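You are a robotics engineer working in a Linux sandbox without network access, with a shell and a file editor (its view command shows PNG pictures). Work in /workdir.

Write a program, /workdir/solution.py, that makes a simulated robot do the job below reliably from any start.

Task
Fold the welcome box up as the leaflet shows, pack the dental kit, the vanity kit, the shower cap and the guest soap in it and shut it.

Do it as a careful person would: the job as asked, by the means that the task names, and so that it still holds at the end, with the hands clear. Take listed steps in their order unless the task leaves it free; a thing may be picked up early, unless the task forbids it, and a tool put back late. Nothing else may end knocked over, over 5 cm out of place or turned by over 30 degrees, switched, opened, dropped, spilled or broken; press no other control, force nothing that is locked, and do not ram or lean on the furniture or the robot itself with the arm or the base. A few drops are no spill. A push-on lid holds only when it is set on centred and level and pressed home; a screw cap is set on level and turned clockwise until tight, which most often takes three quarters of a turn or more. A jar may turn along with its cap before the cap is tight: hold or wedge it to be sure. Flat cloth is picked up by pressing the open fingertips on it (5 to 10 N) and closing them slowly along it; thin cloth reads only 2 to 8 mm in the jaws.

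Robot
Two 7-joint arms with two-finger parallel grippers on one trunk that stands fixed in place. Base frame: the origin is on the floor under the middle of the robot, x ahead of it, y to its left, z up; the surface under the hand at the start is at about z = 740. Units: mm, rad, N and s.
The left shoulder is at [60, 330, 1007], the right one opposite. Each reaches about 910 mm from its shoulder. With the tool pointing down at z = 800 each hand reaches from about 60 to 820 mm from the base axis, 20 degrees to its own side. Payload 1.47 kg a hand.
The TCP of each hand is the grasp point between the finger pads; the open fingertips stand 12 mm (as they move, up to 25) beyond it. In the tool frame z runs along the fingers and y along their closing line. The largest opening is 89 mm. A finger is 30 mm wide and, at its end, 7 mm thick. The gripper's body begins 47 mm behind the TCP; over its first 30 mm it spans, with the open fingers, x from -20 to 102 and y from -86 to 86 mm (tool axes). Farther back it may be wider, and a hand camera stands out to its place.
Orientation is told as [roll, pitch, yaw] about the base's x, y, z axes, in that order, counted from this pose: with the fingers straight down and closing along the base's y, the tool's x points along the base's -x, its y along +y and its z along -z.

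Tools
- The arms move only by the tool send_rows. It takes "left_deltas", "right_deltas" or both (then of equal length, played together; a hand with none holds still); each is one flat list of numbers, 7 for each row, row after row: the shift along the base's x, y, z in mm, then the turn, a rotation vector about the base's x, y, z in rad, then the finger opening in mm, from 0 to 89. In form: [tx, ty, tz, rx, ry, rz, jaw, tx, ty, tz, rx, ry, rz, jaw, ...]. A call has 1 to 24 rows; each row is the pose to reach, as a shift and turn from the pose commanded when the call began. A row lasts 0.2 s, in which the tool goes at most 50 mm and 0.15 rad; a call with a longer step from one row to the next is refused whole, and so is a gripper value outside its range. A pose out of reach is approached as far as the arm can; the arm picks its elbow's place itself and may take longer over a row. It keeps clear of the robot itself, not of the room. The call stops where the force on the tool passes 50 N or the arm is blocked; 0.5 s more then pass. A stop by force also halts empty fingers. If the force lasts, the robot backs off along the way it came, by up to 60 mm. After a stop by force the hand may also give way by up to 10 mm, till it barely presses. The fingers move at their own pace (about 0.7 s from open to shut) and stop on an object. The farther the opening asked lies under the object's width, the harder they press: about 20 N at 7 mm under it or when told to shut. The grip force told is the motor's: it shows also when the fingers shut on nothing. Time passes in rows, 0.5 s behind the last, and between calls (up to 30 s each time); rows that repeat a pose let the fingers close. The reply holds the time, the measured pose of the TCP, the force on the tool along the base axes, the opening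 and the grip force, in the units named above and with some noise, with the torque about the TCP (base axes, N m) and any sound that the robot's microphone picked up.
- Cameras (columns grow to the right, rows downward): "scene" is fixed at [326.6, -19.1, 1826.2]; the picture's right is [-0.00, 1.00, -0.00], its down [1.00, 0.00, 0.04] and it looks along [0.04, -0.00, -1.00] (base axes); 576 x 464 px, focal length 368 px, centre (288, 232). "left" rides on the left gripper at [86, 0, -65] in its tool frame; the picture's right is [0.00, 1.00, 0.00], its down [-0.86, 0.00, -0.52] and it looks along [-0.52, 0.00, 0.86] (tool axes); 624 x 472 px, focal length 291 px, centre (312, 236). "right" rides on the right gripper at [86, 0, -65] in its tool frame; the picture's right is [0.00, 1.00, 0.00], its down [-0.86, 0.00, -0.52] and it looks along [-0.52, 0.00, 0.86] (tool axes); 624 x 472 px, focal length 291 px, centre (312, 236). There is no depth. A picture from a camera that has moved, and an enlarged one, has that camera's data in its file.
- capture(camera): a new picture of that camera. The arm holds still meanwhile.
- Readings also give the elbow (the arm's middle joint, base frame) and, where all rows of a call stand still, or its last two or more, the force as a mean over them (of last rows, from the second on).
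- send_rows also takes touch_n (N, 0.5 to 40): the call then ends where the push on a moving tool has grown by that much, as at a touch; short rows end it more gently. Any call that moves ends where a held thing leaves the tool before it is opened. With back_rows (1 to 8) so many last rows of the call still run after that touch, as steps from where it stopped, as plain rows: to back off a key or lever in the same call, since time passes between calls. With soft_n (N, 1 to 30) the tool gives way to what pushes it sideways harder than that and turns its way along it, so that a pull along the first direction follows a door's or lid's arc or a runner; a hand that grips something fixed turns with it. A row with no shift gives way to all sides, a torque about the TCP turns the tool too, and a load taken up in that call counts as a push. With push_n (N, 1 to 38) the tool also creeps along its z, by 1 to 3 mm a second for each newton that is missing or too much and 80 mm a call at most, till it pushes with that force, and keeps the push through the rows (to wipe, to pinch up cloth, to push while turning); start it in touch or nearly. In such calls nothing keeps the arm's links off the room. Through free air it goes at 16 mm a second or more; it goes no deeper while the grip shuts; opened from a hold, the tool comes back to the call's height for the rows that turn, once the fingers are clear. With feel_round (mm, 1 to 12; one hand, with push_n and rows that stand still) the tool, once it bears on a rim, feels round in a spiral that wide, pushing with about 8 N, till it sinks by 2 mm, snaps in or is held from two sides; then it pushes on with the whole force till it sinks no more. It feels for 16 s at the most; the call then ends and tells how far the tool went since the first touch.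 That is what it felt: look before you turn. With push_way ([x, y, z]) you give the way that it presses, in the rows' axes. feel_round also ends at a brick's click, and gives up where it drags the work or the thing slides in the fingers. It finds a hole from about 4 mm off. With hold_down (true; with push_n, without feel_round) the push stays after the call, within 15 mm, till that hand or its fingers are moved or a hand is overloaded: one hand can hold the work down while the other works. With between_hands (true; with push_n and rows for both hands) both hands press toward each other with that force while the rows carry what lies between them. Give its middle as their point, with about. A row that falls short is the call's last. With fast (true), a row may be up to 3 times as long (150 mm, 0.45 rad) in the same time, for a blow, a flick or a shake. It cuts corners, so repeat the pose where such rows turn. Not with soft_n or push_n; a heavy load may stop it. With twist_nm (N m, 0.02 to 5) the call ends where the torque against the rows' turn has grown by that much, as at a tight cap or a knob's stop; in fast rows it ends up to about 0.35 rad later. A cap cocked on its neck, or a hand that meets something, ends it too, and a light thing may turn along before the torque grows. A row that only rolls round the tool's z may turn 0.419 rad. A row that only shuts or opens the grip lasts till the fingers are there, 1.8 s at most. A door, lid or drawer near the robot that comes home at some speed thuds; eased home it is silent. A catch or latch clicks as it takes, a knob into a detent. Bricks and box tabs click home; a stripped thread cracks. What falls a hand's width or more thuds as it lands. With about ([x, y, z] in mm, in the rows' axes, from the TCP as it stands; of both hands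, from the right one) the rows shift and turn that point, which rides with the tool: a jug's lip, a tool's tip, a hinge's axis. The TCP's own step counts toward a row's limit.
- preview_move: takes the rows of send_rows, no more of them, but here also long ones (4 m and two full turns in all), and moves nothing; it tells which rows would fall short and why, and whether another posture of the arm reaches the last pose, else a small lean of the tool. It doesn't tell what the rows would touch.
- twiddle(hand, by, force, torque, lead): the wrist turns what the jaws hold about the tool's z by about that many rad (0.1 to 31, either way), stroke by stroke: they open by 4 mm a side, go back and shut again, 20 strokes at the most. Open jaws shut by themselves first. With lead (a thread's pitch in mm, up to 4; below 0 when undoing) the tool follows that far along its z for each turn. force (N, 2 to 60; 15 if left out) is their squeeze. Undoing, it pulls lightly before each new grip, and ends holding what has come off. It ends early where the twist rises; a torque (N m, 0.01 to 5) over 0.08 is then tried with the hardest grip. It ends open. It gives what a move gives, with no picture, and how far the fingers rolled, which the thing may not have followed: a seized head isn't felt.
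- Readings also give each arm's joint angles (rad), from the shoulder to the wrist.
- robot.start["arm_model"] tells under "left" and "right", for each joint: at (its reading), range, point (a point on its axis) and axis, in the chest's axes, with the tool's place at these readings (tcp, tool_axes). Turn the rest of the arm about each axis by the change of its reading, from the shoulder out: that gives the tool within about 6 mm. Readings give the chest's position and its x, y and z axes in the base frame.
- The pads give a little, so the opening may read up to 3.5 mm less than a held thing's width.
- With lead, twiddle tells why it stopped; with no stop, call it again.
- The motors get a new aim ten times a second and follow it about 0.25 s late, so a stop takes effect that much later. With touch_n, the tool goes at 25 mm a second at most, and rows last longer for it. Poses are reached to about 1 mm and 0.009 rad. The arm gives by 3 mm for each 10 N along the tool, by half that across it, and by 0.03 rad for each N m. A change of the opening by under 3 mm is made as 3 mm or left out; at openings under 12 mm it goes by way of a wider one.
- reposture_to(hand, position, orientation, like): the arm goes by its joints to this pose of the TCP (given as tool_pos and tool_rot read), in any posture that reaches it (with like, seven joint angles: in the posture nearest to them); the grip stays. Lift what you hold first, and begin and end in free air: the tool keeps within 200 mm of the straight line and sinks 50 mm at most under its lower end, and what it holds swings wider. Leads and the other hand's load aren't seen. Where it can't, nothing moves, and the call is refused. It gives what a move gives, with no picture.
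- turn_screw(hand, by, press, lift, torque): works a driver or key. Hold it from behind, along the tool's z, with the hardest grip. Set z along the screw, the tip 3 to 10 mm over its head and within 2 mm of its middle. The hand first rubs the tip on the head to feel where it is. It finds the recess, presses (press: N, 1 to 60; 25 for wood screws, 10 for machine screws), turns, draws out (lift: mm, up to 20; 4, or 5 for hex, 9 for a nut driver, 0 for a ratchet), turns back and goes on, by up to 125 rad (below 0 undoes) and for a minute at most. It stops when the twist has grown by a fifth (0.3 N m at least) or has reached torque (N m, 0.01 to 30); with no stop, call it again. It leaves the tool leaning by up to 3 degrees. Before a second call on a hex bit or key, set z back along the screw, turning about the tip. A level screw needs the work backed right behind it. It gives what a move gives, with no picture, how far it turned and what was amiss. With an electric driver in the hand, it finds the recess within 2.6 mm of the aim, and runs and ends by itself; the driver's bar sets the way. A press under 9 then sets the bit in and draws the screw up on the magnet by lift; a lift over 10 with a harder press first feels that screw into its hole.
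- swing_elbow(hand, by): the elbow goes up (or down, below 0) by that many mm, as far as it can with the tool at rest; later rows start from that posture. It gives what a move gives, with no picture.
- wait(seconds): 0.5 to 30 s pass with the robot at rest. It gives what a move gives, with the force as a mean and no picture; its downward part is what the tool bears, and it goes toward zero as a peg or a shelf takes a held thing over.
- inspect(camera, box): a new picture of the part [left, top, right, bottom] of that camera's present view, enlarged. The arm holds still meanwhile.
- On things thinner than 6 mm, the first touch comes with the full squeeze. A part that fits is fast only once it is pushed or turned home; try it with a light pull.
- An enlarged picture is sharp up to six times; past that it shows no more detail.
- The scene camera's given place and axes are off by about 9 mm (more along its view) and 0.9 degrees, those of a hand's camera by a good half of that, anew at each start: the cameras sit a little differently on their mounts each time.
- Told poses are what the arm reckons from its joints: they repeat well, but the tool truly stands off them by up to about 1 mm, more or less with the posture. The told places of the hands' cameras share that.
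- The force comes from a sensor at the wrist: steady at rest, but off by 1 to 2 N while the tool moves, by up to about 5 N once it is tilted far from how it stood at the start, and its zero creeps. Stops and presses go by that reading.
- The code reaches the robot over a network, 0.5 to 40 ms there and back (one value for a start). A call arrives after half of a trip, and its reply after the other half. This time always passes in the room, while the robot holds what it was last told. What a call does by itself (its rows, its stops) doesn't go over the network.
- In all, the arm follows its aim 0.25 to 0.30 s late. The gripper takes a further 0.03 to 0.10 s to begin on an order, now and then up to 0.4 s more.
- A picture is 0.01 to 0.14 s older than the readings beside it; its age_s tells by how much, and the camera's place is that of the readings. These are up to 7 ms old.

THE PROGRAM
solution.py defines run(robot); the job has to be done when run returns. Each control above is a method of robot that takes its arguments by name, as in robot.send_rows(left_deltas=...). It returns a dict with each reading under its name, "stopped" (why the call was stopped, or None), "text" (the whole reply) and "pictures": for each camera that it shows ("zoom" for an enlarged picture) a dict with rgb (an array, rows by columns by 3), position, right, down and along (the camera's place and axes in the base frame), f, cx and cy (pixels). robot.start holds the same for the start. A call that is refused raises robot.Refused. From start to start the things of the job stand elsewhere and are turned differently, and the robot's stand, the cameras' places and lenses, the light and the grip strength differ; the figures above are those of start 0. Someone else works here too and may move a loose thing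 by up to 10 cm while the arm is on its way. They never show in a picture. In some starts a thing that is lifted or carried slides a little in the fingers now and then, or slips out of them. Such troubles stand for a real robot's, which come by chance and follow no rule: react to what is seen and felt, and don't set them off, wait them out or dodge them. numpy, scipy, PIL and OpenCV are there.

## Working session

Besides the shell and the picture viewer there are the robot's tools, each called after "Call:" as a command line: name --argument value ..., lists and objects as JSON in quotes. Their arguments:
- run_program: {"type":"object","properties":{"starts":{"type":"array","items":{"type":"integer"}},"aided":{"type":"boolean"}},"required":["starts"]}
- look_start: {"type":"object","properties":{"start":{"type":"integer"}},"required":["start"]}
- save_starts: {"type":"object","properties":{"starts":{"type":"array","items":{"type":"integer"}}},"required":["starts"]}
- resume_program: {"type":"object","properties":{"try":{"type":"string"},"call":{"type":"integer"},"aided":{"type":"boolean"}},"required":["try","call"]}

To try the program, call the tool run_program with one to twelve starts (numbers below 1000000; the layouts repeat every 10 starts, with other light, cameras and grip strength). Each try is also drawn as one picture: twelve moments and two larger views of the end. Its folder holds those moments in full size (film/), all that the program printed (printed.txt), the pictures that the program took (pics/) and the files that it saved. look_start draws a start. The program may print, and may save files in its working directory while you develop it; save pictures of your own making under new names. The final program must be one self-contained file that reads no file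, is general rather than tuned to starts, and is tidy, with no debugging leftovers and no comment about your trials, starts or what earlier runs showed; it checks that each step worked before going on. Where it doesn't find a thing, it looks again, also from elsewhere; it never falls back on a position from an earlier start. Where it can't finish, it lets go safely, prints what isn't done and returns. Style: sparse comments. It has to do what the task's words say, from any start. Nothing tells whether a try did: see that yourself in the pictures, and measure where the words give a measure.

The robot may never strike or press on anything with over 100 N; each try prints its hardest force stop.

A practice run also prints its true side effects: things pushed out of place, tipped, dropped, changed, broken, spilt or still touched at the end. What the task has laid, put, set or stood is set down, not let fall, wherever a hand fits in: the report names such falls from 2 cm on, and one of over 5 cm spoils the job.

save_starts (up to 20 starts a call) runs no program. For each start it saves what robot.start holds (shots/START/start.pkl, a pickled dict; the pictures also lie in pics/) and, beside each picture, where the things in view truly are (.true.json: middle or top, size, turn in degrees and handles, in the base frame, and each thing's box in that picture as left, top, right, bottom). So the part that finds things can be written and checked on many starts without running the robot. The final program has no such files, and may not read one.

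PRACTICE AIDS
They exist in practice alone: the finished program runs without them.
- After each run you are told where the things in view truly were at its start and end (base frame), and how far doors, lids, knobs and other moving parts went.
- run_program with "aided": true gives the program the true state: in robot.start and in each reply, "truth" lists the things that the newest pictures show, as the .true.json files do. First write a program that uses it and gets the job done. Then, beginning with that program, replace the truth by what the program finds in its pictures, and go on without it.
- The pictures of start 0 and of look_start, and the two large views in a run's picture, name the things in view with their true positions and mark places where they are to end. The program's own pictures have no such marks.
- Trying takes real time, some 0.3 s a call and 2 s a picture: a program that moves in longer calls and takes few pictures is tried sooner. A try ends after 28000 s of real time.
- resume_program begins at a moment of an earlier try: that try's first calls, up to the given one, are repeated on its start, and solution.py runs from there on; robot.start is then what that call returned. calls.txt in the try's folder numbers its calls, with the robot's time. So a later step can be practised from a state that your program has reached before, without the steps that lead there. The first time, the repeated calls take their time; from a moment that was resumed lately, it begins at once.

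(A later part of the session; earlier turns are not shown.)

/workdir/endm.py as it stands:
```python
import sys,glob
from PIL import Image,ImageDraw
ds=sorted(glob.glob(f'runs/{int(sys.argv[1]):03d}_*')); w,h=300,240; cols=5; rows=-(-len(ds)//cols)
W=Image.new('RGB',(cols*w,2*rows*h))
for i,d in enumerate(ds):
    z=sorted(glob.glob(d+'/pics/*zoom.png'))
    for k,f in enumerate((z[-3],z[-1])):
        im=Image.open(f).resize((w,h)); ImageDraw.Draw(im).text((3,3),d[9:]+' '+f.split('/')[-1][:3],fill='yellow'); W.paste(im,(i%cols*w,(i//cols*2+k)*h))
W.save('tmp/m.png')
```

Call:
run_program --starts '[140,141,142,143,144,145,146,147,148,149]'

```text
start 140: the program ran to its end; ended at 591 s after 370 calls; force stops 0; side effects: none; picture: runs/096_start140/film.png
truly, at the start (base frame, mm): welcome box middle [432.0, -39.0, 741.0], turned -81.0 degrees; dental kit middle [541.0, -299.0, 749.0], turned 64.0 degrees; welcome box inside top [433.0, -39.0, 742.0], turned -81.0 degrees; vanity kit middle [386.0, -393.0, 749.0], turned -180.0 degrees; shower cap middle [618.0, 246.0, 749.0], turned 68.0 degrees; guest soap middle [347.0, 252.0, 749.0], turned 49.0 degrees; welcome box left side middle [414.0, 82.0, 741.0], turned to 0.0 degrees (shut 90.0, open 0.0); welcome box right side middle [450.0, -160.0, 741.0], turned to 0.0 degrees (shut 90.0, open 0.0); welcome box left back ear middle [508.0, 95.0, 741.0], turned to 0.0 degrees (shut 90.0, open 0.0); welcome box right front ear middle [354.0, -174.0, 741.0], turned to -0.0 degrees (shut 90.0, open 0.0); welcome box left front ear middle [318.0, 67.0, 741.0], turned to -0.0 degrees (shut 90.0, open 0.0); welcome box right back ear middle [544.0, -146.0, 741.0], turned to 0.0 degrees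 (shut 90.0, open 0.0); welcome box left lid wing middle [604.0, 100.0, 741.0], turned to 0.0 degrees (shut 90.0, open 0.0); welcome box front wall middle [337.0, -53.0, 741.0], turned to -0.0 degrees (shut 90.0, open 0.0); welcome box wall top middle [309.0, -58.0, 741.0], turned to -0.0 degrees (shut 90.0, open 0.0); welcome box back wall middle [526.0, -25.0, 741.0], turned to -0.0 degrees (shut 90.0, open 0.0)
truly, at the end (base frame, mm): welcome box middle [432.0, 1.0, 741.0], turned -90.0 degrees; welcome box left lid wing middle [435.0, 92.0, 772.0], turned to 94.1 degrees (shut 90.0, open 0.0); welcome box right lid wing middle [434.0, -91.0, 772.0], turned to 91.4 degrees (shut 90.0, open 0.0); welcome box left side middle [432.0, 97.0, 767.0], turned to 90.9 degrees (shut 90.0, open 0.0); welcome box right side middle [432.0, -95.0, 767.0], turned to 89.4 degrees (shut 90.0, open 0.0); welcome box lid middle [438.0, 1.0, 792.0], turned to 93.2 degrees (shut 90.0, open 0.0); welcome box back wall middle [503.0, 1.0, 767.0], turned to 87.7 degrees (shut 90.0, open 0.0); welcome box wall top middle [364.0, 1.0, 793.0], turned to 90.0 degrees (shut 90.0, open 0.0); welcome box lid flap middle [371.0, 1.0, 769.0], turned to 86.7 degrees (shut 90.0, open 0.0); welcome box inner wall middle [367.0, 1.0, 767.0], turned to 89.2 degrees (shut 90.0, open 0.0); welcome box front wall middle [362.0, 1.0, 767.0], turned to 89.5 degrees (shut 90.0, open 0.0)
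truly, parts that move: welcome box left side turns from 90 (shut) to 0 (open) degrees: 0 at the start, 0 to 141.4 on the way, 90.9 at the end; welcome box right side turns from 90 (shut) to 0 (open) degrees: 0 at the start, 0 to 143.6 on the way, 89.4 at the end; welcome box left back ear turns from 90 (shut) to 0 (open) degrees: 0 at the start, -8 to 158 on the way, 89.5 at the end; welcome box right front ear turns from 90 (shut) to 0 (open) degrees: -0 at the start, -12.1 to 159.8 on the way, 89.6 at the end; welcome box left front ear turns from 90 (shut) to 0 (open) degrees: -0 at the start, -8 to 156.5 on the way, 89.6 at the end; welcome box right back ear turns from 90 (shut) to 0 (open) degrees: 0 at the start, -12.1 to 159.8 on the way, 89.5 at the end; welcome box left lid wing turns from 90 (shut) to 0 (open) degrees: 0 at the start, 0 to 152.7 on the way, 94.1 at the end; welcome box front wall turns from 90 (shut) to 0 (open) degrees: -0 at the start, -0 to 90.6 on the way, 89.5 at the end
Trying to pack the guest soap: the grip was lost.
The box is folded, packed and shut.

start 141: the program ran to its end; ended at 586 s after 347 calls; force stops 0; side effects: none; picture: runs/096_start141/film.png
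truly, at the start (base frame, mm): welcome box middle [532.0, -36.0, 741.0], turned -99.0 degrees; dental kit middle [653.0, -293.0, 749.0], turned -50.0 degrees; welcome box inside top [533.0, -37.0, 742.0], turned -99.0 degrees; vanity kit middle [532.0, -319.0, 749.0], turned 63.0 degrees; shower cap middle [671.0, 208.0, 749.0], turned -153.0 degrees; guest soap middle [515.0, 182.0, 749.0], turned 1.0 degrees; welcome box right back ear middle [608.0, -171.0, 741.0], turned to 0.0 degrees (shut 90.0, open 0.0); welcome box right side middle [514.0, -157.0, 741.0], turned to 0.0 degrees (shut 90.0, open 0.0); welcome box left front ear middle [455.0, 99.0, 741.0], turned to -0.0 degrees (shut 90.0, open 0.0); welcome box right lid wing middle [704.0, -177.0, 741.0], turned to 0.0 degrees (shut 90.0, open 0.0); welcome box left side middle [551.0, 84.0, 741.0], turned to 0.0 degrees (shut 90.0, open 0.0); welcome box front wall middle [438.0, -22.0, 741.0], turned to -0.0 degrees (shut 90.0, open 0.0); welcome box wall top middle [410.0, -18.0, 741.0], turned to -0.0 degrees (shut 90.0, open 0.0); welcome box inner wall middle [382.0, -13.0, 741.0], turned to -0.0 degrees (shut 90.0, open 0.0); welcome box right front ear middle [418.0, -142.0, 741.0], turned to -0.0 degrees (shut 90.0, open 0.0); welcome box back wall middle [627.0, -51.0, 741.0], turned to -0.0 degrees (shut 90.0, open 0.0)
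truly, at the end (base frame, mm): welcome box right lid wing middle [455.0, -92.0, 773.0], turned to 93.6 degrees (shut 90.0, open 0.0); welcome box right side middle [453.0, -97.0, 767.0], turned to 89.3 degrees (shut 90.0, open 0.0); welcome box left lid wing middle [456.0, 91.0, 773.0], turned to 94.3 degrees (shut 90.0, open 0.0); welcome box left side middle [454.0, 96.0, 767.0], turned to 89.3 degrees (shut 90.0, open 0.0); welcome box lid middle [459.0, 0.0, 793.0], turned to 92.6 degrees (shut 90.0, open 0.0); welcome box back wall middle [524.0, -1.0, 767.0], turned to 87.7 degrees (shut 90.0, open 0.0); welcome box wall top middle [386.0, 0.0, 793.0], turned to 85.9 degrees (shut 90.0, open 0.0); welcome box lid flap middle [392.0, 0.0, 770.0], turned to 87.2 degrees (shut 90.0, open 0.0); welcome box inner wall middle [389.0, 0.0, 768.0], turned to 93.3 degrees (shut 90.0, open 0.0); welcome box front wall middle [383.0, 0.0, 767.0], turned to 89.5 degrees (shut 90.0, open 0.0)
truly, parts that move: welcome box right back ear turns from 90 (shut) to 0 (open) degrees: 0 at the start, -4.7 to 161.2 on the way, 89.5 at the end; welcome box right side turns from 90 (shut) to 0 (open) degrees: 0 at the start, 0 to 139.9 on the way, 89.3 at the end; welcome box left front ear turns from 90 (shut) to 0 (open) degrees: -0 at the start, -7.9 to 159.4 on the way, 89.6 at the end; welcome box right lid wing turns from 90 (shut) to 0 (open) degrees: 0 at the start, -6 to 158.2 on the way, 93.6 at the end; welcome box left side turns from 90 (shut) to 0 (open) degrees: 0 at the start, 0 to 141.5 on the way, 89.3 at the end; welcome box front wall turns from 90 (shut) to 0 (open) degrees: -0 at the start, -0 to 90.6 on the way, 89.5 at the end; welcome box wall top turns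 from 90 (shut) to 0 (open) degrees: -0 at the start, -0 to 89.3 on the way, 85.9 at the end; welcome box inner wall turns from 90 (shut) to 0 (open) degrees: -0 at the start, -0 to 106.1 on the way, 93.3 at the end
The box is folded, packed and shut.

start 142: the program ran to its end; ended at 569 s after 349 calls; force stops 0; side effects: none; picture: runs/096_start142/film.png
truly, at the start (base frame, mm): welcome box middle [588.0, 59.0, 741.0], turned -149.0 degrees; dental kit middle [590.0, -317.0, 749.0], turned -55.0 degrees; welcome box inside top [588.0, 58.0, 742.0], turned -149.0 degrees; vanity kit middle [416.0, -156.0, 749.0], turned -4.0 degrees; shower cap middle [693.0, 366.0, 749.0], turned 111.0 degrees; guest soap middle [580.0, 298.0, 749.0], turned -32.0 degrees; welcome box right back ear middle [533.0, -85.0, 741.0], turned to 0.0 degrees (shut 90.0, open 0.0); welcome box inner wall middle [509.0, 189.0, 741.0], turned to -0.0 degrees (shut 90.0, open 0.0); welcome box right lid wing middle [591.0, -163.0, 741.0], turned to 0.0 degrees (shut 90.0, open 0.0); welcome box right side middle [484.0, -4.0, 741.0], turned to 0.0 degrees (shut 90.0, open 0.0); welcome box wall top middle [523.0, 165.0, 741.0], turned to -0.0 degrees (shut 90.0, open 0.0); welcome box front wall middle [538.0, 141.0, 741.0], turned to -0.0 degrees (shut 90.0, open 0.0); welcome box right front ear middle [434.0, 79.0, 741.0], turned to -0.0 degrees (shut 90.0, open 0.0); welcome box left front ear middle [642.0, 205.0, 741.0], turned to -0.0 degrees (shut 90.0, open 0.0); welcome box back wall middle [638.0, -23.0, 741.0], turned to -0.0 degrees (shut 90.0, open 0.0); welcome box lid middle [685.0, -101.0, 741.0], turned to 0.0 degrees (shut 90.0, open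 0.0)
truly, at the end (base frame, mm): welcome box middle [456.0, -1.0, 741.0], turned -91.0 degrees; welcome box right lid wing middle [456.0, -92.0, 773.0], turned to 93.8 degrees (shut 90.0, open 0.0); welcome box left lid wing middle [459.0, 90.0, 773.0], turned to 94.0 degrees (shut 90.0, open 0.0); welcome box right side middle [454.0, -97.0, 767.0], turned to 89.2 degrees (shut 90.0, open 0.0); welcome box left side middle [457.0, 95.0, 767.0], turned to 91.4 degrees (shut 90.0, open 0.0); welcome box lid middle [461.0, -1.0, 793.0], turned to 92.1 degrees (shut 90.0, open 0.0); welcome box back wall middle [526.0, -2.0, 767.0], turned to 87.7 degrees (shut 90.0, open 0.0); welcome box wall top middle [388.0, 0.0, 793.0], turned to 90.1 degrees (shut 90.0, open 0.0); welcome box lid flap middle [394.0, 0.0, 771.0], turned to 87.7 degrees (shut 90.0, open 0.0); welcome box inner wall middle [391.0, 0.0, 767.0], turned to 89.1 degrees (shut 90.0, open 0.0); welcome box front wall middle [386.0, 0.0, 767.0], turned to 89.5 degrees (shut 90.0, open 0.0)
truly, parts that move: welcome box right back ear turns from 90 (shut) to 0 (open) degrees: 0 at the start, -9.2 to 157.9 on the way, 89.5 at the end; welcome box inner wall turns from 90 (shut) to 0 (open) degrees: -0 at the start, -0 to 105.9 on the way, 89.1 at the end; welcome box right lid wing turns from 90 (shut) to 0 (open) degrees: 0 at the start, -6 to 158.6 on the way, 93.8 at the end; welcome box right side turns from 90 (shut) to 0 (open) degrees: 0 at the start, 0 to 142.2 on the way, 89.2 at the end; welcome box wall top turns from 90 (shut) to 0 (open) degrees: -0 at the start, -0 to 103.2 on the way, 90.1 at the end; welcome box front wall turns from 90 (shut) to 0 (open) degrees: -0 at the start,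 -0 to 90.6 on the way, 89.5 at the end; welcome box right front ear turns from 90 (shut) to 0 (open) degrees: -0 at the start, -9.3 to 156.7 on the way, 89.6 at the end; welcome box left front ear turns from 90 (shut) to 0 (open) degrees: -0 at the start, -5.6 to 158.5 on the way, 89.6 at the end
The box is folded, packed and shut.

start 143: the program ran to its end; ended at 591 s after 375 calls; force stops 0; side effects: none; picture: runs/096_start143/film.png
truly, at the start (base frame, mm): welcome box middle [527.0, -48.0, 741.0], turned -83.0 degrees; dental kit middle [467.0, -350.0, 749.0], turned -90.0 degrees; welcome box inside top [528.0, -48.0, 742.0], turned -83.0 degrees; vanity kit middle [619.0, -374.0, 749.0], turned -93.0 degrees; shower cap middle [488.0, 225.0, 749.0], turned 31.0 degrees; guest soap middle [665.0, 168.0, 749.0], turned -113.0 degrees; welcome box left front ear middle [417.0, 62.0, 741.0], turned to -0.0 degrees (shut 90.0, open 0.0); welcome box left side middle [513.0, 73.0, 741.0], turned to 0.0 degrees (shut 90.0, open 0.0); welcome box right side middle [541.0, -169.0, 741.0], turned to 0.0 degrees (shut 90.0, open 0.0); welcome box right back ear middle [636.0, -158.0, 741.0], turned to 0.0 degrees (shut 90.0, open 0.0); welcome box left back ear middle [607.0, 84.0, 741.0], turned to 0.0 degrees (shut 90.0, open 0.0); welcome box right front ear middle [445.0, -180.0, 741.0], turned to -0.0 degrees (shut 90.0, open 0.0); welcome box front wall middle [432.0, -59.0, 741.0], turned to -0.0 degrees (shut 90.0, open 0.0); welcome box wall top middle [404.0, -62.0, 741.0], turned to -0.0 degrees (shut 90.0, open 0.0); welcome box inner wall middle [376.0, -66.0, 741.0], turned to -0.0 degrees (shut 90.0, open 0.0);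 welcome box right lid wing middle [730.0, -138.0, 741.0], turned to 0.0 degrees (shut 90.0, open 0.0)
truly, at the end (base frame, mm): welcome box middle [453.0, 2.0, 741.0], turned -90.0 degrees; welcome box left lid wing middle [456.0, 93.0, 772.0], turned to 93.9 degrees (shut 90.0, open 0.0); welcome box left side middle [454.0, 97.0, 767.0], turned to 91.0 degrees (shut 90.0, open 0.0); welcome box right lid wing middle [455.0, -89.0, 772.0], turned to 95.4 degrees (shut 90.0, open 0.0); welcome box right side middle [453.0, -95.0, 767.0], turned to 89.3 degrees (shut 90.0, open 0.0); welcome box right back ear middle [520.0, -67.0, 767.0], turned to 89.5 degrees (shut 90.0, open 0.0); welcome box lid middle [459.0, 2.0, 792.0], turned to 93.0 degrees (shut 90.0, open 0.0); welcome box wall top middle [386.0, 2.0, 793.0], turned to 90.5 degrees (shut 90.0, open 0.0); welcome box back wall middle [524.0, 1.0, 767.0], turned to 87.7 degrees (shut 90.0, open 0.0); welcome box lid flap middle [392.0, 2.0, 769.0], turned to 86.9 degrees (shut 90.0, open 0.0); welcome box inner wall middle [389.0, 2.0, 767.0], turned to 88.7 degrees (shut 90.0, open 0.0); welcome box front wall middle [383.0, 2.0, 767.0], turned to 89.5 degrees (shut 90.0, open 0.0)
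truly, parts that move: welcome box left front ear turns from 90 (shut) to 0 (open) degrees: -0 at the start, -7.5 to 160.1 on the way, 89.6 at the end; welcome box left side turns from 90 (shut) to 0 (open) degrees: 0 at the start, 0 to 141.3 on the way, 91 at the end; welcome box right side turns from 90 (shut) to 0 (open) degrees: 0 at the start, 0 to 141.6 on the way, 89.3 at the end; welcome box right back ear turns from 90 (shut) to 0 (open) degrees: 0 at the start, -8 to 159.3 on the way, 89.5 at the end; welcome box left back ear turns from 90 (shut) to 0 (open) degrees: 0 at the start, -7.4 to 159.2 on the way, 89.5 at the end; welcome box right front ear turns from 90 (shut) to 0 (open) degrees: -0 at the start, -8 to 158.7 on the way, 89.6 at the end; welcome box front wall turns from 90 (shut) to 0 (open) degrees: -0 at the start, -0 to 90.6 on the way, 89.5 at the end; welcome box wall top turns from 90 (shut) to 0 (open) degrees: -0 at the start, -0 to 103.3 on the way, 90.5 at the end
Trying to pack the dental kit: the grip was lost.
The box is folded, packed and shut.

start 144: the program ran to its end; ended at 580 s after 355 calls; force stops 0; side effects: none; picture: runs/096_start144/film.png
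truly, at the start (base frame, mm): welcome box middle [511.0, -1.0, 741.0], turned -123.0 degrees; dental kit middle [603.0, -432.0, 749.0], turned 5.0 degrees; welcome box inside top [512.0, -2.0, 742.0], turned -123.0 degrees; vanity kit middle [442.0, -257.0, 749.0], turned -66.0 degrees; shower cap middle [447.0, 244.0, 749.0], turned -160.0 degrees; guest soap middle [655.0, 248.0, 749.0], turned -12.0 degrees; welcome box left front ear middle [498.0, 153.0, 741.0], turned to -0.0 degrees (shut 90.0, open 0.0); welcome box inner wall middle [384.0, 82.0, 741.0], turned to -0.0 degrees (shut 90.0, open 0.0); welcome box wall top middle [408.0, 67.0, 741.0], turned to -0.0 degrees (shut 90.0, open 0.0); welcome box front wall middle [431.0, 51.0, 741.0], turned to -0.0 degrees (shut 90.0, open 0.0); welcome box left side middle [578.0, 101.0, 741.0], turned to 0.0 degrees (shut 90.0, open 0.0); welcome box left back ear middle [658.0, 48.0, 741.0], turned to 0.0 degrees (shut 90.0, open 0.0); welcome box right side middle [444.0, -103.0, 741.0], turned to 0.0 degrees (shut 90.0, open 0.0); welcome box right back ear middle [524.0, -155.0, 741.0], turned to 0.0 degrees (shut 90.0, open 0.0); welcome box right front ear middle [364.0, -50.0, 741.0], turned to -0.0 degrees (shut 90.0, open 0.0); welcome box back wall middle [591.0, -54.0, 741.0], turned to -0.0 degrees (shut 90.0, open 0.0)
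truly, at the end (base frame, mm): welcome box middle [434.0, -2.0, 741.0], turned -90.0 degrees; welcome box inside top [436.0, -2.0, 742.0], turned -90.0 degrees; welcome box right lid wing middle [437.0, -93.0, 771.0], turned to 93.7 degrees (shut 90.0, open 0.0); welcome box right side middle [434.0, -98.0, 767.0], turned to 89.4 degrees (shut 90.0, open 0.0); welcome box left lid wing middle [437.0, 89.0, 771.0], turned to 95.5 degrees (shut 90.0, open 0.0); welcome box left side middle [434.0, 94.0, 767.0], turned to 90.7 degrees (shut 90.0, open 0.0); welcome box lid middle [440.0, -2.0, 791.0], turned to 93.7 degrees (shut 90.0, open 0.0); welcome box back wall middle [505.0, -2.0, 767.0], turned to 87.8 degrees (shut 90.0, open 0.0); welcome box wall top middle [367.0, -2.0, 793.0], turned to 90.8 degrees (shut 90.0, open 0.0); welcome box lid flap middle [373.0, -2.0, 768.0], turned to 86.2 degrees (shut 90.0, open 0.0); welcome box inner wall middle [370.0, -2.0, 767.0], turned to 88.4 degrees (shut 90.0, open 0.0); welcome box front wall middle [365.0, -2.0, 767.0], turned to 89.5 degrees (shut 90.0, open 0.0)
truly, parts that move: welcome box left front ear turns from 90 (shut) to 0 (open) degrees: -0 at the start, -12.4 to 158.1 on the way, 89.6 at the end; welcome box inner wall turns from 90 (shut) to 0 (open) degrees: -0 at the start, -0 to 104.9 on the way, 88.4 at the end; welcome box wall top turns from 90 (shut) to 0 (open) degrees: -0 at the start, -0 to 103.4 on the way, 90.8 at the end; welcome box front wall turns from 90 (shut) to 0 (open) degrees: -0 at the start, -0 to 90.6 on the way, 89.5 at the end; welcome box left side turns from 90 (shut) to 0 (open) degrees: 0 at the start, 0 to 143.8 on the way, 90.7 at the end; welcome box left back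 ear turns from 90 (shut) to 0 (open) degrees: 0 at the start, -12.4 to 158.3 on the way, 89.5 at the end; welcome box right side turns from 90 (shut) to 0 (open) degrees: 0 at the start, 0 to 142.5 on the way, 89.4 at the end; welcome box right back ear turns from 90 (shut) to 0 (open) degrees: 0 at the start, -9.8 to 159.1 on the way, 89.5 at the end
The box is folded, packed and shut.

start 145: the program ran to its end; ended at 620 s after 377 calls; force stops 0; side effects: none; picture: runs/096_start145/film.png
truly, at the start (base frame, mm): welcome box middle [653.0, 84.0, 741.0], turned 71.0 degrees; dental kit middle [479.0, -176.0, 749.0], turned -160.0 degrees; welcome box inside top [652.0, 84.0, 742.0], turned 71.0 degrees; vanity kit middle [625.0, -197.0, 749.0], turned -35.0 degrees; shower cap middle [620.0, 325.0, 749.0], turned 107.0 degrees; guest soap middle [487.0, 339.0, 749.0], turned -20.0 degrees; welcome box right lid wing middle [508.0, 252.0, 741.0], turned to 0.0 degrees (shut 90.0, open 0.0); welcome box left back ear middle [524.0, -1.0, 741.0], turned to 0.0 degrees (shut 90.0, open 0.0); welcome box left lid wing middle [436.0, 39.0, 741.0], turned to 0.0 degrees (shut 90.0, open 0.0); welcome box right back ear middle [602.0, 230.0, 741.0], turned to 0.0 degrees (shut 90.0, open 0.0); welcome box lid flap middle [392.0, 172.0, 741.0], turned to 0.0 degrees (shut 90.0, open 0.0); welcome box lid middle [475.0, 144.0, 741.0], turned to 0.0 degrees (shut 90.0, open 0.0); welcome box left side middle [614.0, -32.0, 741.0], turned to 0.0 degrees (shut 90.0, open 0.0); welcome box back wall middle [563.0, 115.0, 741.0], turned to -0.0 degrees (shut 90.0, open 0.0); welcome box right side middle [692.0, 200.0, 741.0], turned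 to 0.0 degrees (shut 90.0, open 0.0); welcome box left front ear middle [706.0, -62.0, 741.0], turned to -0.0 degrees (shut 90.0, open 0.0)
truly, at the end (base frame, mm): welcome box middle [455.0, 3.0, 741.0], turned -88.0 degrees; welcome box left lid wing middle [453.0, 94.0, 772.0], turned to 94.6 degrees (shut 90.0, open 0.0); welcome box right lid wing middle [461.0, -89.0, 772.0], turned to 91.1 degrees (shut 90.0, open 0.0); welcome box left side middle [451.0, 98.0, 767.0], turned to 91.1 degrees (shut 90.0, open 0.0); welcome box right side middle [459.0, -94.0, 767.0], turned to 89.3 degrees (shut 90.0, open 0.0); welcome box lid middle [460.0, 3.0, 792.0], turned to 93.1 degrees (shut 90.0, open 0.0); welcome box back wall middle [525.0, 6.0, 767.0], turned to 87.7 degrees (shut 90.0, open 0.0); welcome box wall top middle [387.0, 0.0, 793.0], turned to 89.5 degrees (shut 90.0, open 0.0); welcome box lid flap middle [393.0, 0.0, 769.0], turned to 86.8 degrees (shut 90.0, open 0.0); welcome box inner wall middle [390.0, 0.0, 767.0], turned to 89.7 degrees (shut 90.0, open 0.0); welcome box front wall middle [385.0, 0.0, 767.0], turned to 89.5 degrees (shut 90.0, open 0.0)
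truly, parts that move: welcome box right lid wing turns from 90 (shut) to 0 (open) degrees: 0 at the start, -6 to 155.4 on the way, 91.1 at the end; welcome box left back ear turns from 90 (shut) to 0 (open) degrees: 0 at the start, -8.4 to 158.5 on the way, 89.5 at the end; welcome box left lid wing turns from 90 (shut) to 0 (open) degrees: 0 at the start, 0 to 155.5 on the way, 94.6 at the end; welcome box right back ear turns from 90 (shut) to 0 (open) degrees: 0 at the start, -8.8 to 157.9 on the way, 89.5 at the end; welcome box lid flap turns from 90 (shut) to 0 (open) degrees: 0 at the start, 0 to 109.3 on the way, 86.8 at the end; welcome box lid turns from 90 (shut) to 0 (open) degrees: 0 at the start, -1.1 to 93.1 on the way, 93.1 at the end; welcome box left side turns from 90 (shut) to 0 (open) degrees: 0 at the start, 0 to 141.8 on the way, 91.1 at the end; welcome box back wall turns from 90 (shut) to 0 (open) degrees: -0 at the start, -2.7 to 90.5 on the way, 87.7 at the end
The box is folded, packed and shut.

start 146: the program ran to its end; ended at 602 s after 377 calls; force stops 0; side effects: none; picture: runs/096_start146/film.png
truly, at the start (base frame, mm): welcome box middle [551.0, -107.0, 741.0], turned -103.0 degrees; dental kit middle [571.0, -400.0, 749.0], turned -74.0 degrees; welcome box inside top [552.0, -108.0, 742.0], turned -103.0 degrees; vanity kit middle [697.0, -367.0, 749.0], turned 63.0 degrees; shower cap middle [611.0, 118.0, 749.0], turned -25.0 degrees; guest soap middle [524.0, 218.0, 749.0], turned 151.0 degrees; welcome box left front ear middle [484.0, 33.0, 741.0], turned to -0.0 degrees (shut 90.0, open 0.0); welcome box right front ear middle [430.0, -205.0, 741.0], turned to -0.0 degrees (shut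 90.0, open 0.0); welcome box right side middle [524.0, -226.0, 741.0], turned to 0.0 degrees (shut 90.0, open 0.0); welcome box left side middle [579.0, 12.0, 741.0], turned to 0.0 degrees (shut 90.0, open 0.0); welcome box right back ear middle [617.0, -247.0, 741.0], turned to 0.0 degrees (shut 90.0, open 0.0); welcome box inner wall middle [403.0, -74.0, 741.0], turned to -0.0 degrees (shut 90.0, open 0.0); welcome box wall top middle [430.0, -80.0, 741.0], turned to -0.0 degrees (shut 90.0, open 0.0); welcome box front wall middle [458.0, -86.0, 741.0], turned to -0.0 degrees (shut 90.0, open 0.0); welcome box left back ear middle [671.0, -10.0, 741.0], turned to 0.0 degrees (shut 90.0, open 0.0); welcome box back wall middle [645.0, -129.0, 741.0], turned to -0.0 degrees (shut 90.0, open 0.0)
truly, at the end (base frame, mm): welcome box middle [452.0, 3.0, 741.0], turned -89.0 degrees; welcome box left lid wing middle [452.0, 94.0, 773.0], turned to 93.6 degrees (shut 90.0, open 0.0); welcome box left side middle [450.0, 99.0, 767.0], turned to 89.3 degrees (shut 90.0, open 0.0); welcome box right lid wing middle [456.0, -90.0, 772.0], turned to 90.0 degrees (shut 90.0, open 0.0); welcome box right side middle [454.0, -94.0, 767.0], turned to 89.3 degrees (shut 90.0, open 0.0); welcome box lid middle [458.0, 3.0, 792.0], turned to 92.7 degrees (shut 90.0, open 0.0); welcome box back wall middle [523.0, 4.0, 767.0], turned to 87.7 degrees (shut 90.0, open 0.0); welcome box wall top middle [384.0, 1.0, 793.0], turned to 86.8 degrees (shut 90.0, open 0.0); welcome box lid flap middle [391.0, 2.0, 770.0], turned to 87.1 degrees (shut 90.0, open 0.0); welcome box inner wall middle [387.0, 1.0, 768.0], turned to 92.4 degrees (shut 90.0, open 0.0); welcome box front wall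 middle [382.0, 1.0, 767.0], turned to 89.5 degrees (shut 90.0, open 0.0)
truly, parts that move: welcome box left front ear turns from 90 (shut) to 0 (open) degrees: -0 at the start, -7.2 to 158.4 on the way, 89.6 at the end; welcome box right front ear turns from 90 (shut) to 0 (open) degrees: -0 at the start, -6.5 to 159.8 on the way, 89.6 at the end; welcome box right side turns from 90 (shut) to 0 (open) degrees: 0 at the start, 0 to 140.7 on the way, 89.3 at the end; welcome box left side turns from 90 (shut) to 0 (open) degrees: 0 at the start, 0 to 141.2 on the way, 89.3 at the end; welcome box right back ear turns from 90 (shut) to 0 (open) degrees: 0 at the start, -6.5 to 159.3 on the way, 89.5 at the end; welcome box inner wall turns from 90 (shut) to 0 (open) degrees: -0 at the start, -0 to 106.9 on the way, 92.4 at the end; welcome box wall top turns from 90 (shut) to 0 (open) degrees: -0 at the start, -0 to 90 on the way, 86.8 at the end; welcome box front wall turns from 90 (shut) to 0 (open) degrees: -0 at the start, -0 to 90.7 on the way, 89.5 at the end
Trying to pack the dental kit: the grip was lost.
The box is folded, packed and shut.

start 147: the program ran to its end; ended at 586 s after 363 calls; force stops 0; side effects: none; picture: runs/096_start147/film.png
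truly, at the start (base frame, mm): welcome box middle [519.0, -65.0, 741.0], turned -74.0 degrees; dental kit middle [482.0, -303.0, 749.0], turned -175.0 degrees; welcome box inside top [520.0, -65.0, 742.0], turned -74.0 degrees; vanity kit middle [671.0, -302.0, 749.0], turned 21.0 degrees; shower cap middle [512.0, 167.0, 749.0], turned 72.0 degrees; guest soap middle [423.0, 315.0, 749.0], turned 120.0 degrees; welcome box left side middle [485.0, 52.0, 741.0], turned to 0.0 degrees (shut 90.0, open 0.0); welcome box left front ear middle [393.0, 25.0, 741.0], turned to -0.0 degrees (shut 90.0, open 0.0); welcome box left back ear middle [577.0, 78.0, 741.0], turned to 0.0 degrees (shut 90.0, open 0.0); welcome box right front ear middle [460.0, -209.0, 741.0], turned to -0.0 degrees (shut 90.0, open 0.0); welcome box wall top middle [400.0, -99.0, 741.0], turned to -0.0 degrees (shut 90.0, open 0.0); welcome box front wall middle [427.0, -91.0, 741.0], turned to -0.0 degrees (shut 90.0, open 0.0); welcome box inner wall middle [373.0, -107.0, 741.0], turned to -0.0 degrees (shut 90.0, open 0.0); welcome box right side middle [553.0, -182.0, 741.0], turned to 0.0 degrees (shut 90.0, open 0.0); welcome box back wall middle [611.0, -38.0, 741.0], turned to -0.0 degrees (shut 90.0, open 0.0); welcome box left lid wing middle [672.0, 96.0, 741.0], turned to 0.0 degrees (shut 90.0, open 0.0)
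truly, at the end (base frame, mm): welcome box middle [453.0, 2.0, 741.0], turned -87.0 degrees; welcome box left lid wing middle [451.0, 93.0, 772.0], turned to 94.6 degrees (shut 90.0, open 0.0); welcome box left side middle [449.0, 98.0, 767.0], turned to 89.3 degrees (shut 90.0, open 0.0); welcome box right lid wing middle [460.0, -89.0, 772.0], turned to 93.5 degrees (shut 90.0, open 0.0); welcome box right side middle [458.0, -94.0, 767.0], turned to 89.3 degrees (shut 90.0, open 0.0); welcome box right back ear middle [524.0, -63.0, 767.0], turned to 89.5 degrees (shut 90.0, open 0.0); welcome box lid middle [459.0, 2.0, 792.0], turned to 92.9 degrees (shut 90.0, open 0.0); welcome box back wall middle [524.0, 5.0, 767.0], turned to 87.7 degrees (shut 90.0, open 0.0); welcome box wall top middle [386.0, -2.0, 793.0], turned to 87.5 degrees (shut 90.0, open 0.0); welcome box lid flap middle [392.0, -1.0, 770.0], turned to 87.0 degrees (shut 90.0, open 0.0); welcome box inner wall middle [389.0, -1.0, 768.0], turned to 91.7 degrees (shut 90.0, open 0.0); welcome box front wall middle [384.0, -2.0, 767.0], turned to 89.5 degrees (shut 90.0, open 0.0)
truly, parts that move: welcome box left side turns from 90 (shut) to 0 (open) degrees: 0 at the start, 0 to 139.9 on the way, 89.3 at the end; welcome box left front ear turns from 90 (shut) to 0 (open) degrees: -0 at the start, -4.6 to 160.2 on the way, 89.6 at the end; welcome box left back ear turns from 90 (shut) to 0 (open) degrees: 0 at the start, -4.6 to 160.2 on the way, 89.5 at the end; welcome box right front ear turns from 90 (shut) to 0 (open) degrees: -0 at the start, -5.6 to 160 on the way, 89.6 at the end; welcome box wall top turns from 90 (shut) to 0 (open) degrees: -0 at the start, -0 to 95.2 on the way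, 87.5 at the end; welcome box front wall turns from 90 (shut) to 0 (open) degrees: -0 at the start, -0 to 90.7 on the way, 89.5 at the end; welcome box inner wall turns from 90 (shut) to 0 (open) degrees: -0 at the start, -0 to 106.5 on the way, 91.7 at the end; welcome box right side turns from 90 (shut) to 0 (open) degrees: 0 at the start, 0 to 140.2 on the way, 89.3 at the end
Trying to pack the vanity kit: the grip was lost.
The box is folded, packed and shut.

start 148: the program ran to its end; ended at 559 s after 347 calls; force stops 0; side effects: none; picture: runs/096_start148/film.png
truly, at the start (base frame, mm): welcome box middle [559.0, 17.0, 741.0], turned -61.0 degrees; dental kit middle [500.0, -188.0, 751.0], turned -123.0 degrees; welcome box inside top [560.0, 17.0, 742.0], turned -61.0 degrees; vanity kit middle [747.0, -275.0, 749.0], turned -32.0 degrees; shower cap middle [613.0, 306.0, 749.0], turned 28.0 degrees; guest soap middle [539.0, 389.0, 749.0], turned -73.0 degrees; welcome box left side middle [499.0, 123.0, 741.0], turned to -0.0 degrees (shut 90.0, open 0.0); welcome box left front ear middle [415.0, 76.0, 741.0], turned to -0.0 degrees (shut 90.0, open 0.0); welcome box left back ear middle [583.0, 169.0, 741.0], turned to 0.0 degrees (shut 90.0, open 0.0); welcome box inner wall middle [426.0, -58.0, 741.0], turned to 0.0 degrees (shut 90.0, open 0.0); welcome box wall top middle [451.0, -44.0, 741.0], turned to 0.0 degrees (shut 90.0, open 0.0); welcome box front wall middle [476.0, -30.0, 741.0], turned to -0.0 degrees (shut 90.0, open 0.0); welcome box right front ear middle [534.0, -137.0, 741.0], turned to -0.0 degrees (shut 90.0, open 0.0); welcome box left lid wing middle [671.0, 208.0, 741.0], turned to 0.0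 degrees (shut 90.0, open 0.0); welcome box back wall middle [643.0, 63.0, 741.0], turned to -0.0 degrees (shut 90.0, open 0.0); welcome box right side middle [619.0, -90.0, 741.0], turned to -0.0 degrees (shut 90.0, open 0.0)
truly, at the end (base frame, mm): welcome box inside top [455.0, 0.0, 742.0], turned -91.0 degrees; welcome box left lid wing middle [457.0, 91.0, 771.0], turned to 94.1 degrees (shut 90.0, open 0.0); welcome box left side middle [454.0, 96.0, 767.0], turned to 91.4 degrees (shut 90.0, open 0.0); welcome box right lid wing middle [455.0, -91.0, 771.0], turned to 92.6 degrees (shut 90.0, open 0.0); welcome box right side middle [452.0, -96.0, 767.0], turned to 89.4 degrees (shut 90.0, open 0.0); welcome box lid middle [459.0, 0.0, 791.0], turned to 93.8 degrees (shut 90.0, open 0.0); welcome box wall top middle [386.0, 1.0, 793.0], turned to 88.7 degrees (shut 90.0, open 0.0); welcome box back wall middle [524.0, 0.0, 767.0], turned to 87.8 degrees (shut 90.0, open 0.0); welcome box lid flap middle [392.0, 1.0, 767.0], turned to 86.1 degrees (shut 90.0, open 0.0); welcome box inner wall middle [389.0, 1.0, 768.0], turned to 90.5 degrees (shut 90.0, open 0.0); welcome box front wall middle [384.0, 1.0, 767.0], turned to 89.5 degrees (shut 90.0, open 0.0)
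truly, parts that move: welcome box left side turns from 90 (shut) to 0 (open) degrees: -0 at the start, -0 to 141.2 on the way, 91.4 at the end; welcome box left front ear turns from 90 (shut) to 0 (open) degrees: -0 at the start, -7.3 to 160.7 on the way, 89.6 at the end; welcome box left back ear turns from 90 (shut) to 0 (open) degrees: 0 at the start, -7.2 to 160.7 on the way, 89.6 at the end; welcome box inner wall turns from 90 (shut) to 0 (open) degrees: 0 at the start, 0 to 105.8 on the way, 90.5 at the end; welcome box wall top turns from 90 (shut) to 0 (open) degrees: 0 at the start, 0 to 99.7 on the way, 88.7 at the end; welcome box front wall turns from 90 (shut) to 0 (open) degrees: -0 at the start, -0 to 90.6 on the way, 89.5 at the end; welcome box right front ear turns from 90 (shut) to 0 (open) degrees: -0 at the start, -6 to 159.2 on the way, 89.6 at the end; welcome box left lid wing turns from 90 (shut) to 0 (open) degrees: 0 at the start, 0 to 152.8 on the way, 94.1 at the end
The box is folded, packed and shut.

start 149: the program ran to its end; ended at 545 s after 335 calls; force stops 0; side effects: none; picture: runs/096_start149/film.png
truly, at the start (base frame, mm): welcome box middle [545.0, 40.0, 741.0], turned -109.0 degrees; dental kit middle [619.0, -251.0, 749.0], turned 21.0 degrees; welcome box inside top [546.0, 40.0, 742.0], turned -109.0 degrees; vanity kit middle [433.0, -168.0, 749.0], turned -75.0 degrees; shower cap middle [459.0, 390.0, 749.0], turned -52.0 degrees; guest soap middle [541.0, 344.0, 749.0], turned -100.0 degrees; welcome box left front ear middle [492.0, 186.0, 741.0], turned to -0.0 degrees (shut 90.0, open 0.0); welcome box inner wall middle [401.0, 89.0, 741.0], turned to -0.0 degrees (shut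 90.0, open 0.0); welcome box wall top middle [427.0, 80.0, 741.0], turned to -0.0 degrees (shut 90.0, open 0.0); welcome box front wall middle [454.0, 71.0, 741.0], turned to -0.0 degrees (shut 90.0, open 0.0); welcome box left side middle [584.0, 156.0, 741.0], turned to 0.0 degrees (shut 90.0, open 0.0); welcome box left back ear middle [674.0, 125.0, 741.0], turned to 0.0 degrees (shut 90.0, open 0.0); welcome box right side middle [506.0, -76.0, 741.0], turned to 0.0 degrees (shut 90.0, open 0.0); welcome box right front ear middle [414.0, -45.0, 741.0], turned to -0.0 degrees (shut 90.0, open 0.0); welcome box back wall middle [635.0, 9.0, 741.0], turned to -0.0 degrees (shut 90.0, open 0.0); welcome box right back ear middle [596.0, -106.0, 741.0], turned to 0.0 degrees (shut 90.0, open 0.0)
truly, at the end (base frame, mm): welcome box middle [451.0, 3.0, 741.0], turned -86.0 degrees; welcome box left lid wing middle [448.0, 94.0, 771.0], turned to 93.9 degrees (shut 90.0, open 0.0); welcome box left side middle [445.0, 98.0, 767.0], turned to 91.4 degrees (shut 90.0, open 0.0); welcome box right side middle [457.0, -93.0, 767.0], turned to 89.5 degrees (shut 90.0, open 0.0); welcome box right lid wing middle [459.0, -88.0, 771.0], turned to 93.2 degrees (shut 90.0, open 0.0); welcome box lid middle [456.0, 3.0, 791.0], turned to 94.1 degrees (shut 90.0, open 0.0); welcome box back wall middle [521.0, 7.0, 767.0], turned to 87.8 degrees (shut 90.0, open 0.0); welcome box wall top middle [384.0, -1.0, 793.0], turned to 90.3 degrees (shut 90.0, open 0.0); welcome box lid flap middle [390.0, -1.0, 767.0], turned to 85.8 degrees (shut 90.0, open 0.0); welcome box inner wall middle [386.0, -1.0, 767.0], turned to 88.9 degrees (shut 90.0, open 0.0); welcome box front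 wall middle [381.0, -1.0, 767.0], turned to 89.5 degrees (shut 90.0, open 0.0)
truly, parts that move: welcome box left front ear turns from 90 (shut) to 0 (open) degrees: -0 at the start, -7.1 to 158.2 on the way, 89.6 at the end; welcome box inner wall turns from 90 (shut) to 0 (open) degrees: -0 at the start, -0 to 105.6 on the way, 88.9 at the end; welcome box wall top turns from 90 (shut) to 0 (open) degrees: -0 at the start, -0.1 to 100.7 on the way, 90.3 at the end; welcome box front wall turns from 90 (shut) to 0 (open) degrees: -0 at the start, -0 to 90.6 on the way, 89.5 at the end; welcome box left side turns from 90 (shut) to 0 (open) degrees: 0 at the start, 0 to 141 on the way, 91.4 at the end; welcome box left back ear turns from 90 (shut) to 0 (open) degrees: 0 at the start, -7 to 157 on the way, 89.6 at the end; welcome box right side turns from 90 (shut) to 0 (open) degrees: 0 at the start, 0 to 141.4 on the way, 89.5 at the end; welcome box right front ear turns from 90 (shut) to 0 (open) degrees: -0 at the start, -7.7 to 158.2 on the way, 89.6 at the end
The box is folded, packed and shut.
```

```bash
cd /workdir && python3 endm.py 96 && cmp solution.py tmp/solution_096.py && echo same; grep -n "open(\|import \|print(\|#" solution.py | grep -v -- '-----' | cut -c1-150; head -6 solution.py
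```

```text
same
6:import functools
8:import cv2
9:import numpy as np
10:from scipy.spatial.transform import Rotation
156:# length, width, height
889:LID_STATES = ((20, 0), (36, 0), (28, 20), (49, 42), (87, 83, 93), (88, 93, 87))  # from wide open to shut
894:# X, Y and height in the box; the front strip stays free for the flap
959:            pass  # a picture from short of the aim serves as well
1415:        arms.push_home(LEFT, 38)  # draws the tabs into their slots for the next try
1580:        arms.wait(8)  # the crease sets while it is held
1623:                    print(f'Drawing back the {hand} hand: {trouble}.')
1648:                print(f'Trying to {label}: {trouble}.')
1659:            print('Not done: ' + '; '.join(label for label, _, _ in steps[i:]) + '.')
1661:    print('The box is folded, packed and shut.')
"""Fold the welcome box, pack the four amenities and shut it.

Box frame: origin on the table under the floor's middle, X to the right, Y toward
the lid, Z up. Lengths are in mm, angles in degrees.
"""
import functools
```

View /workdir/tmp/m.png

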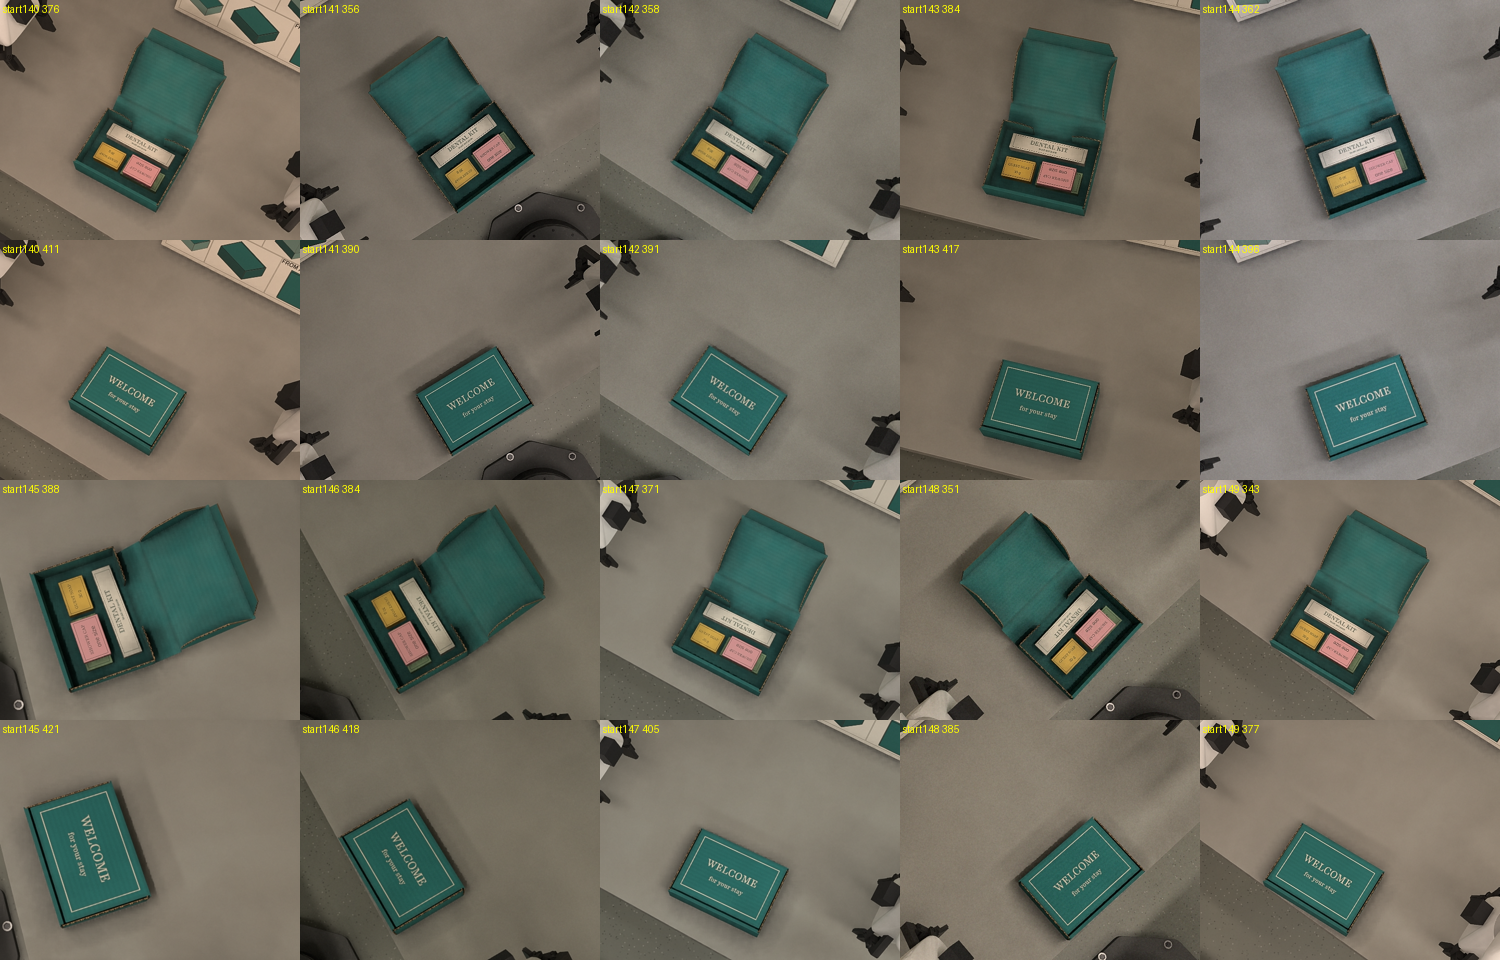

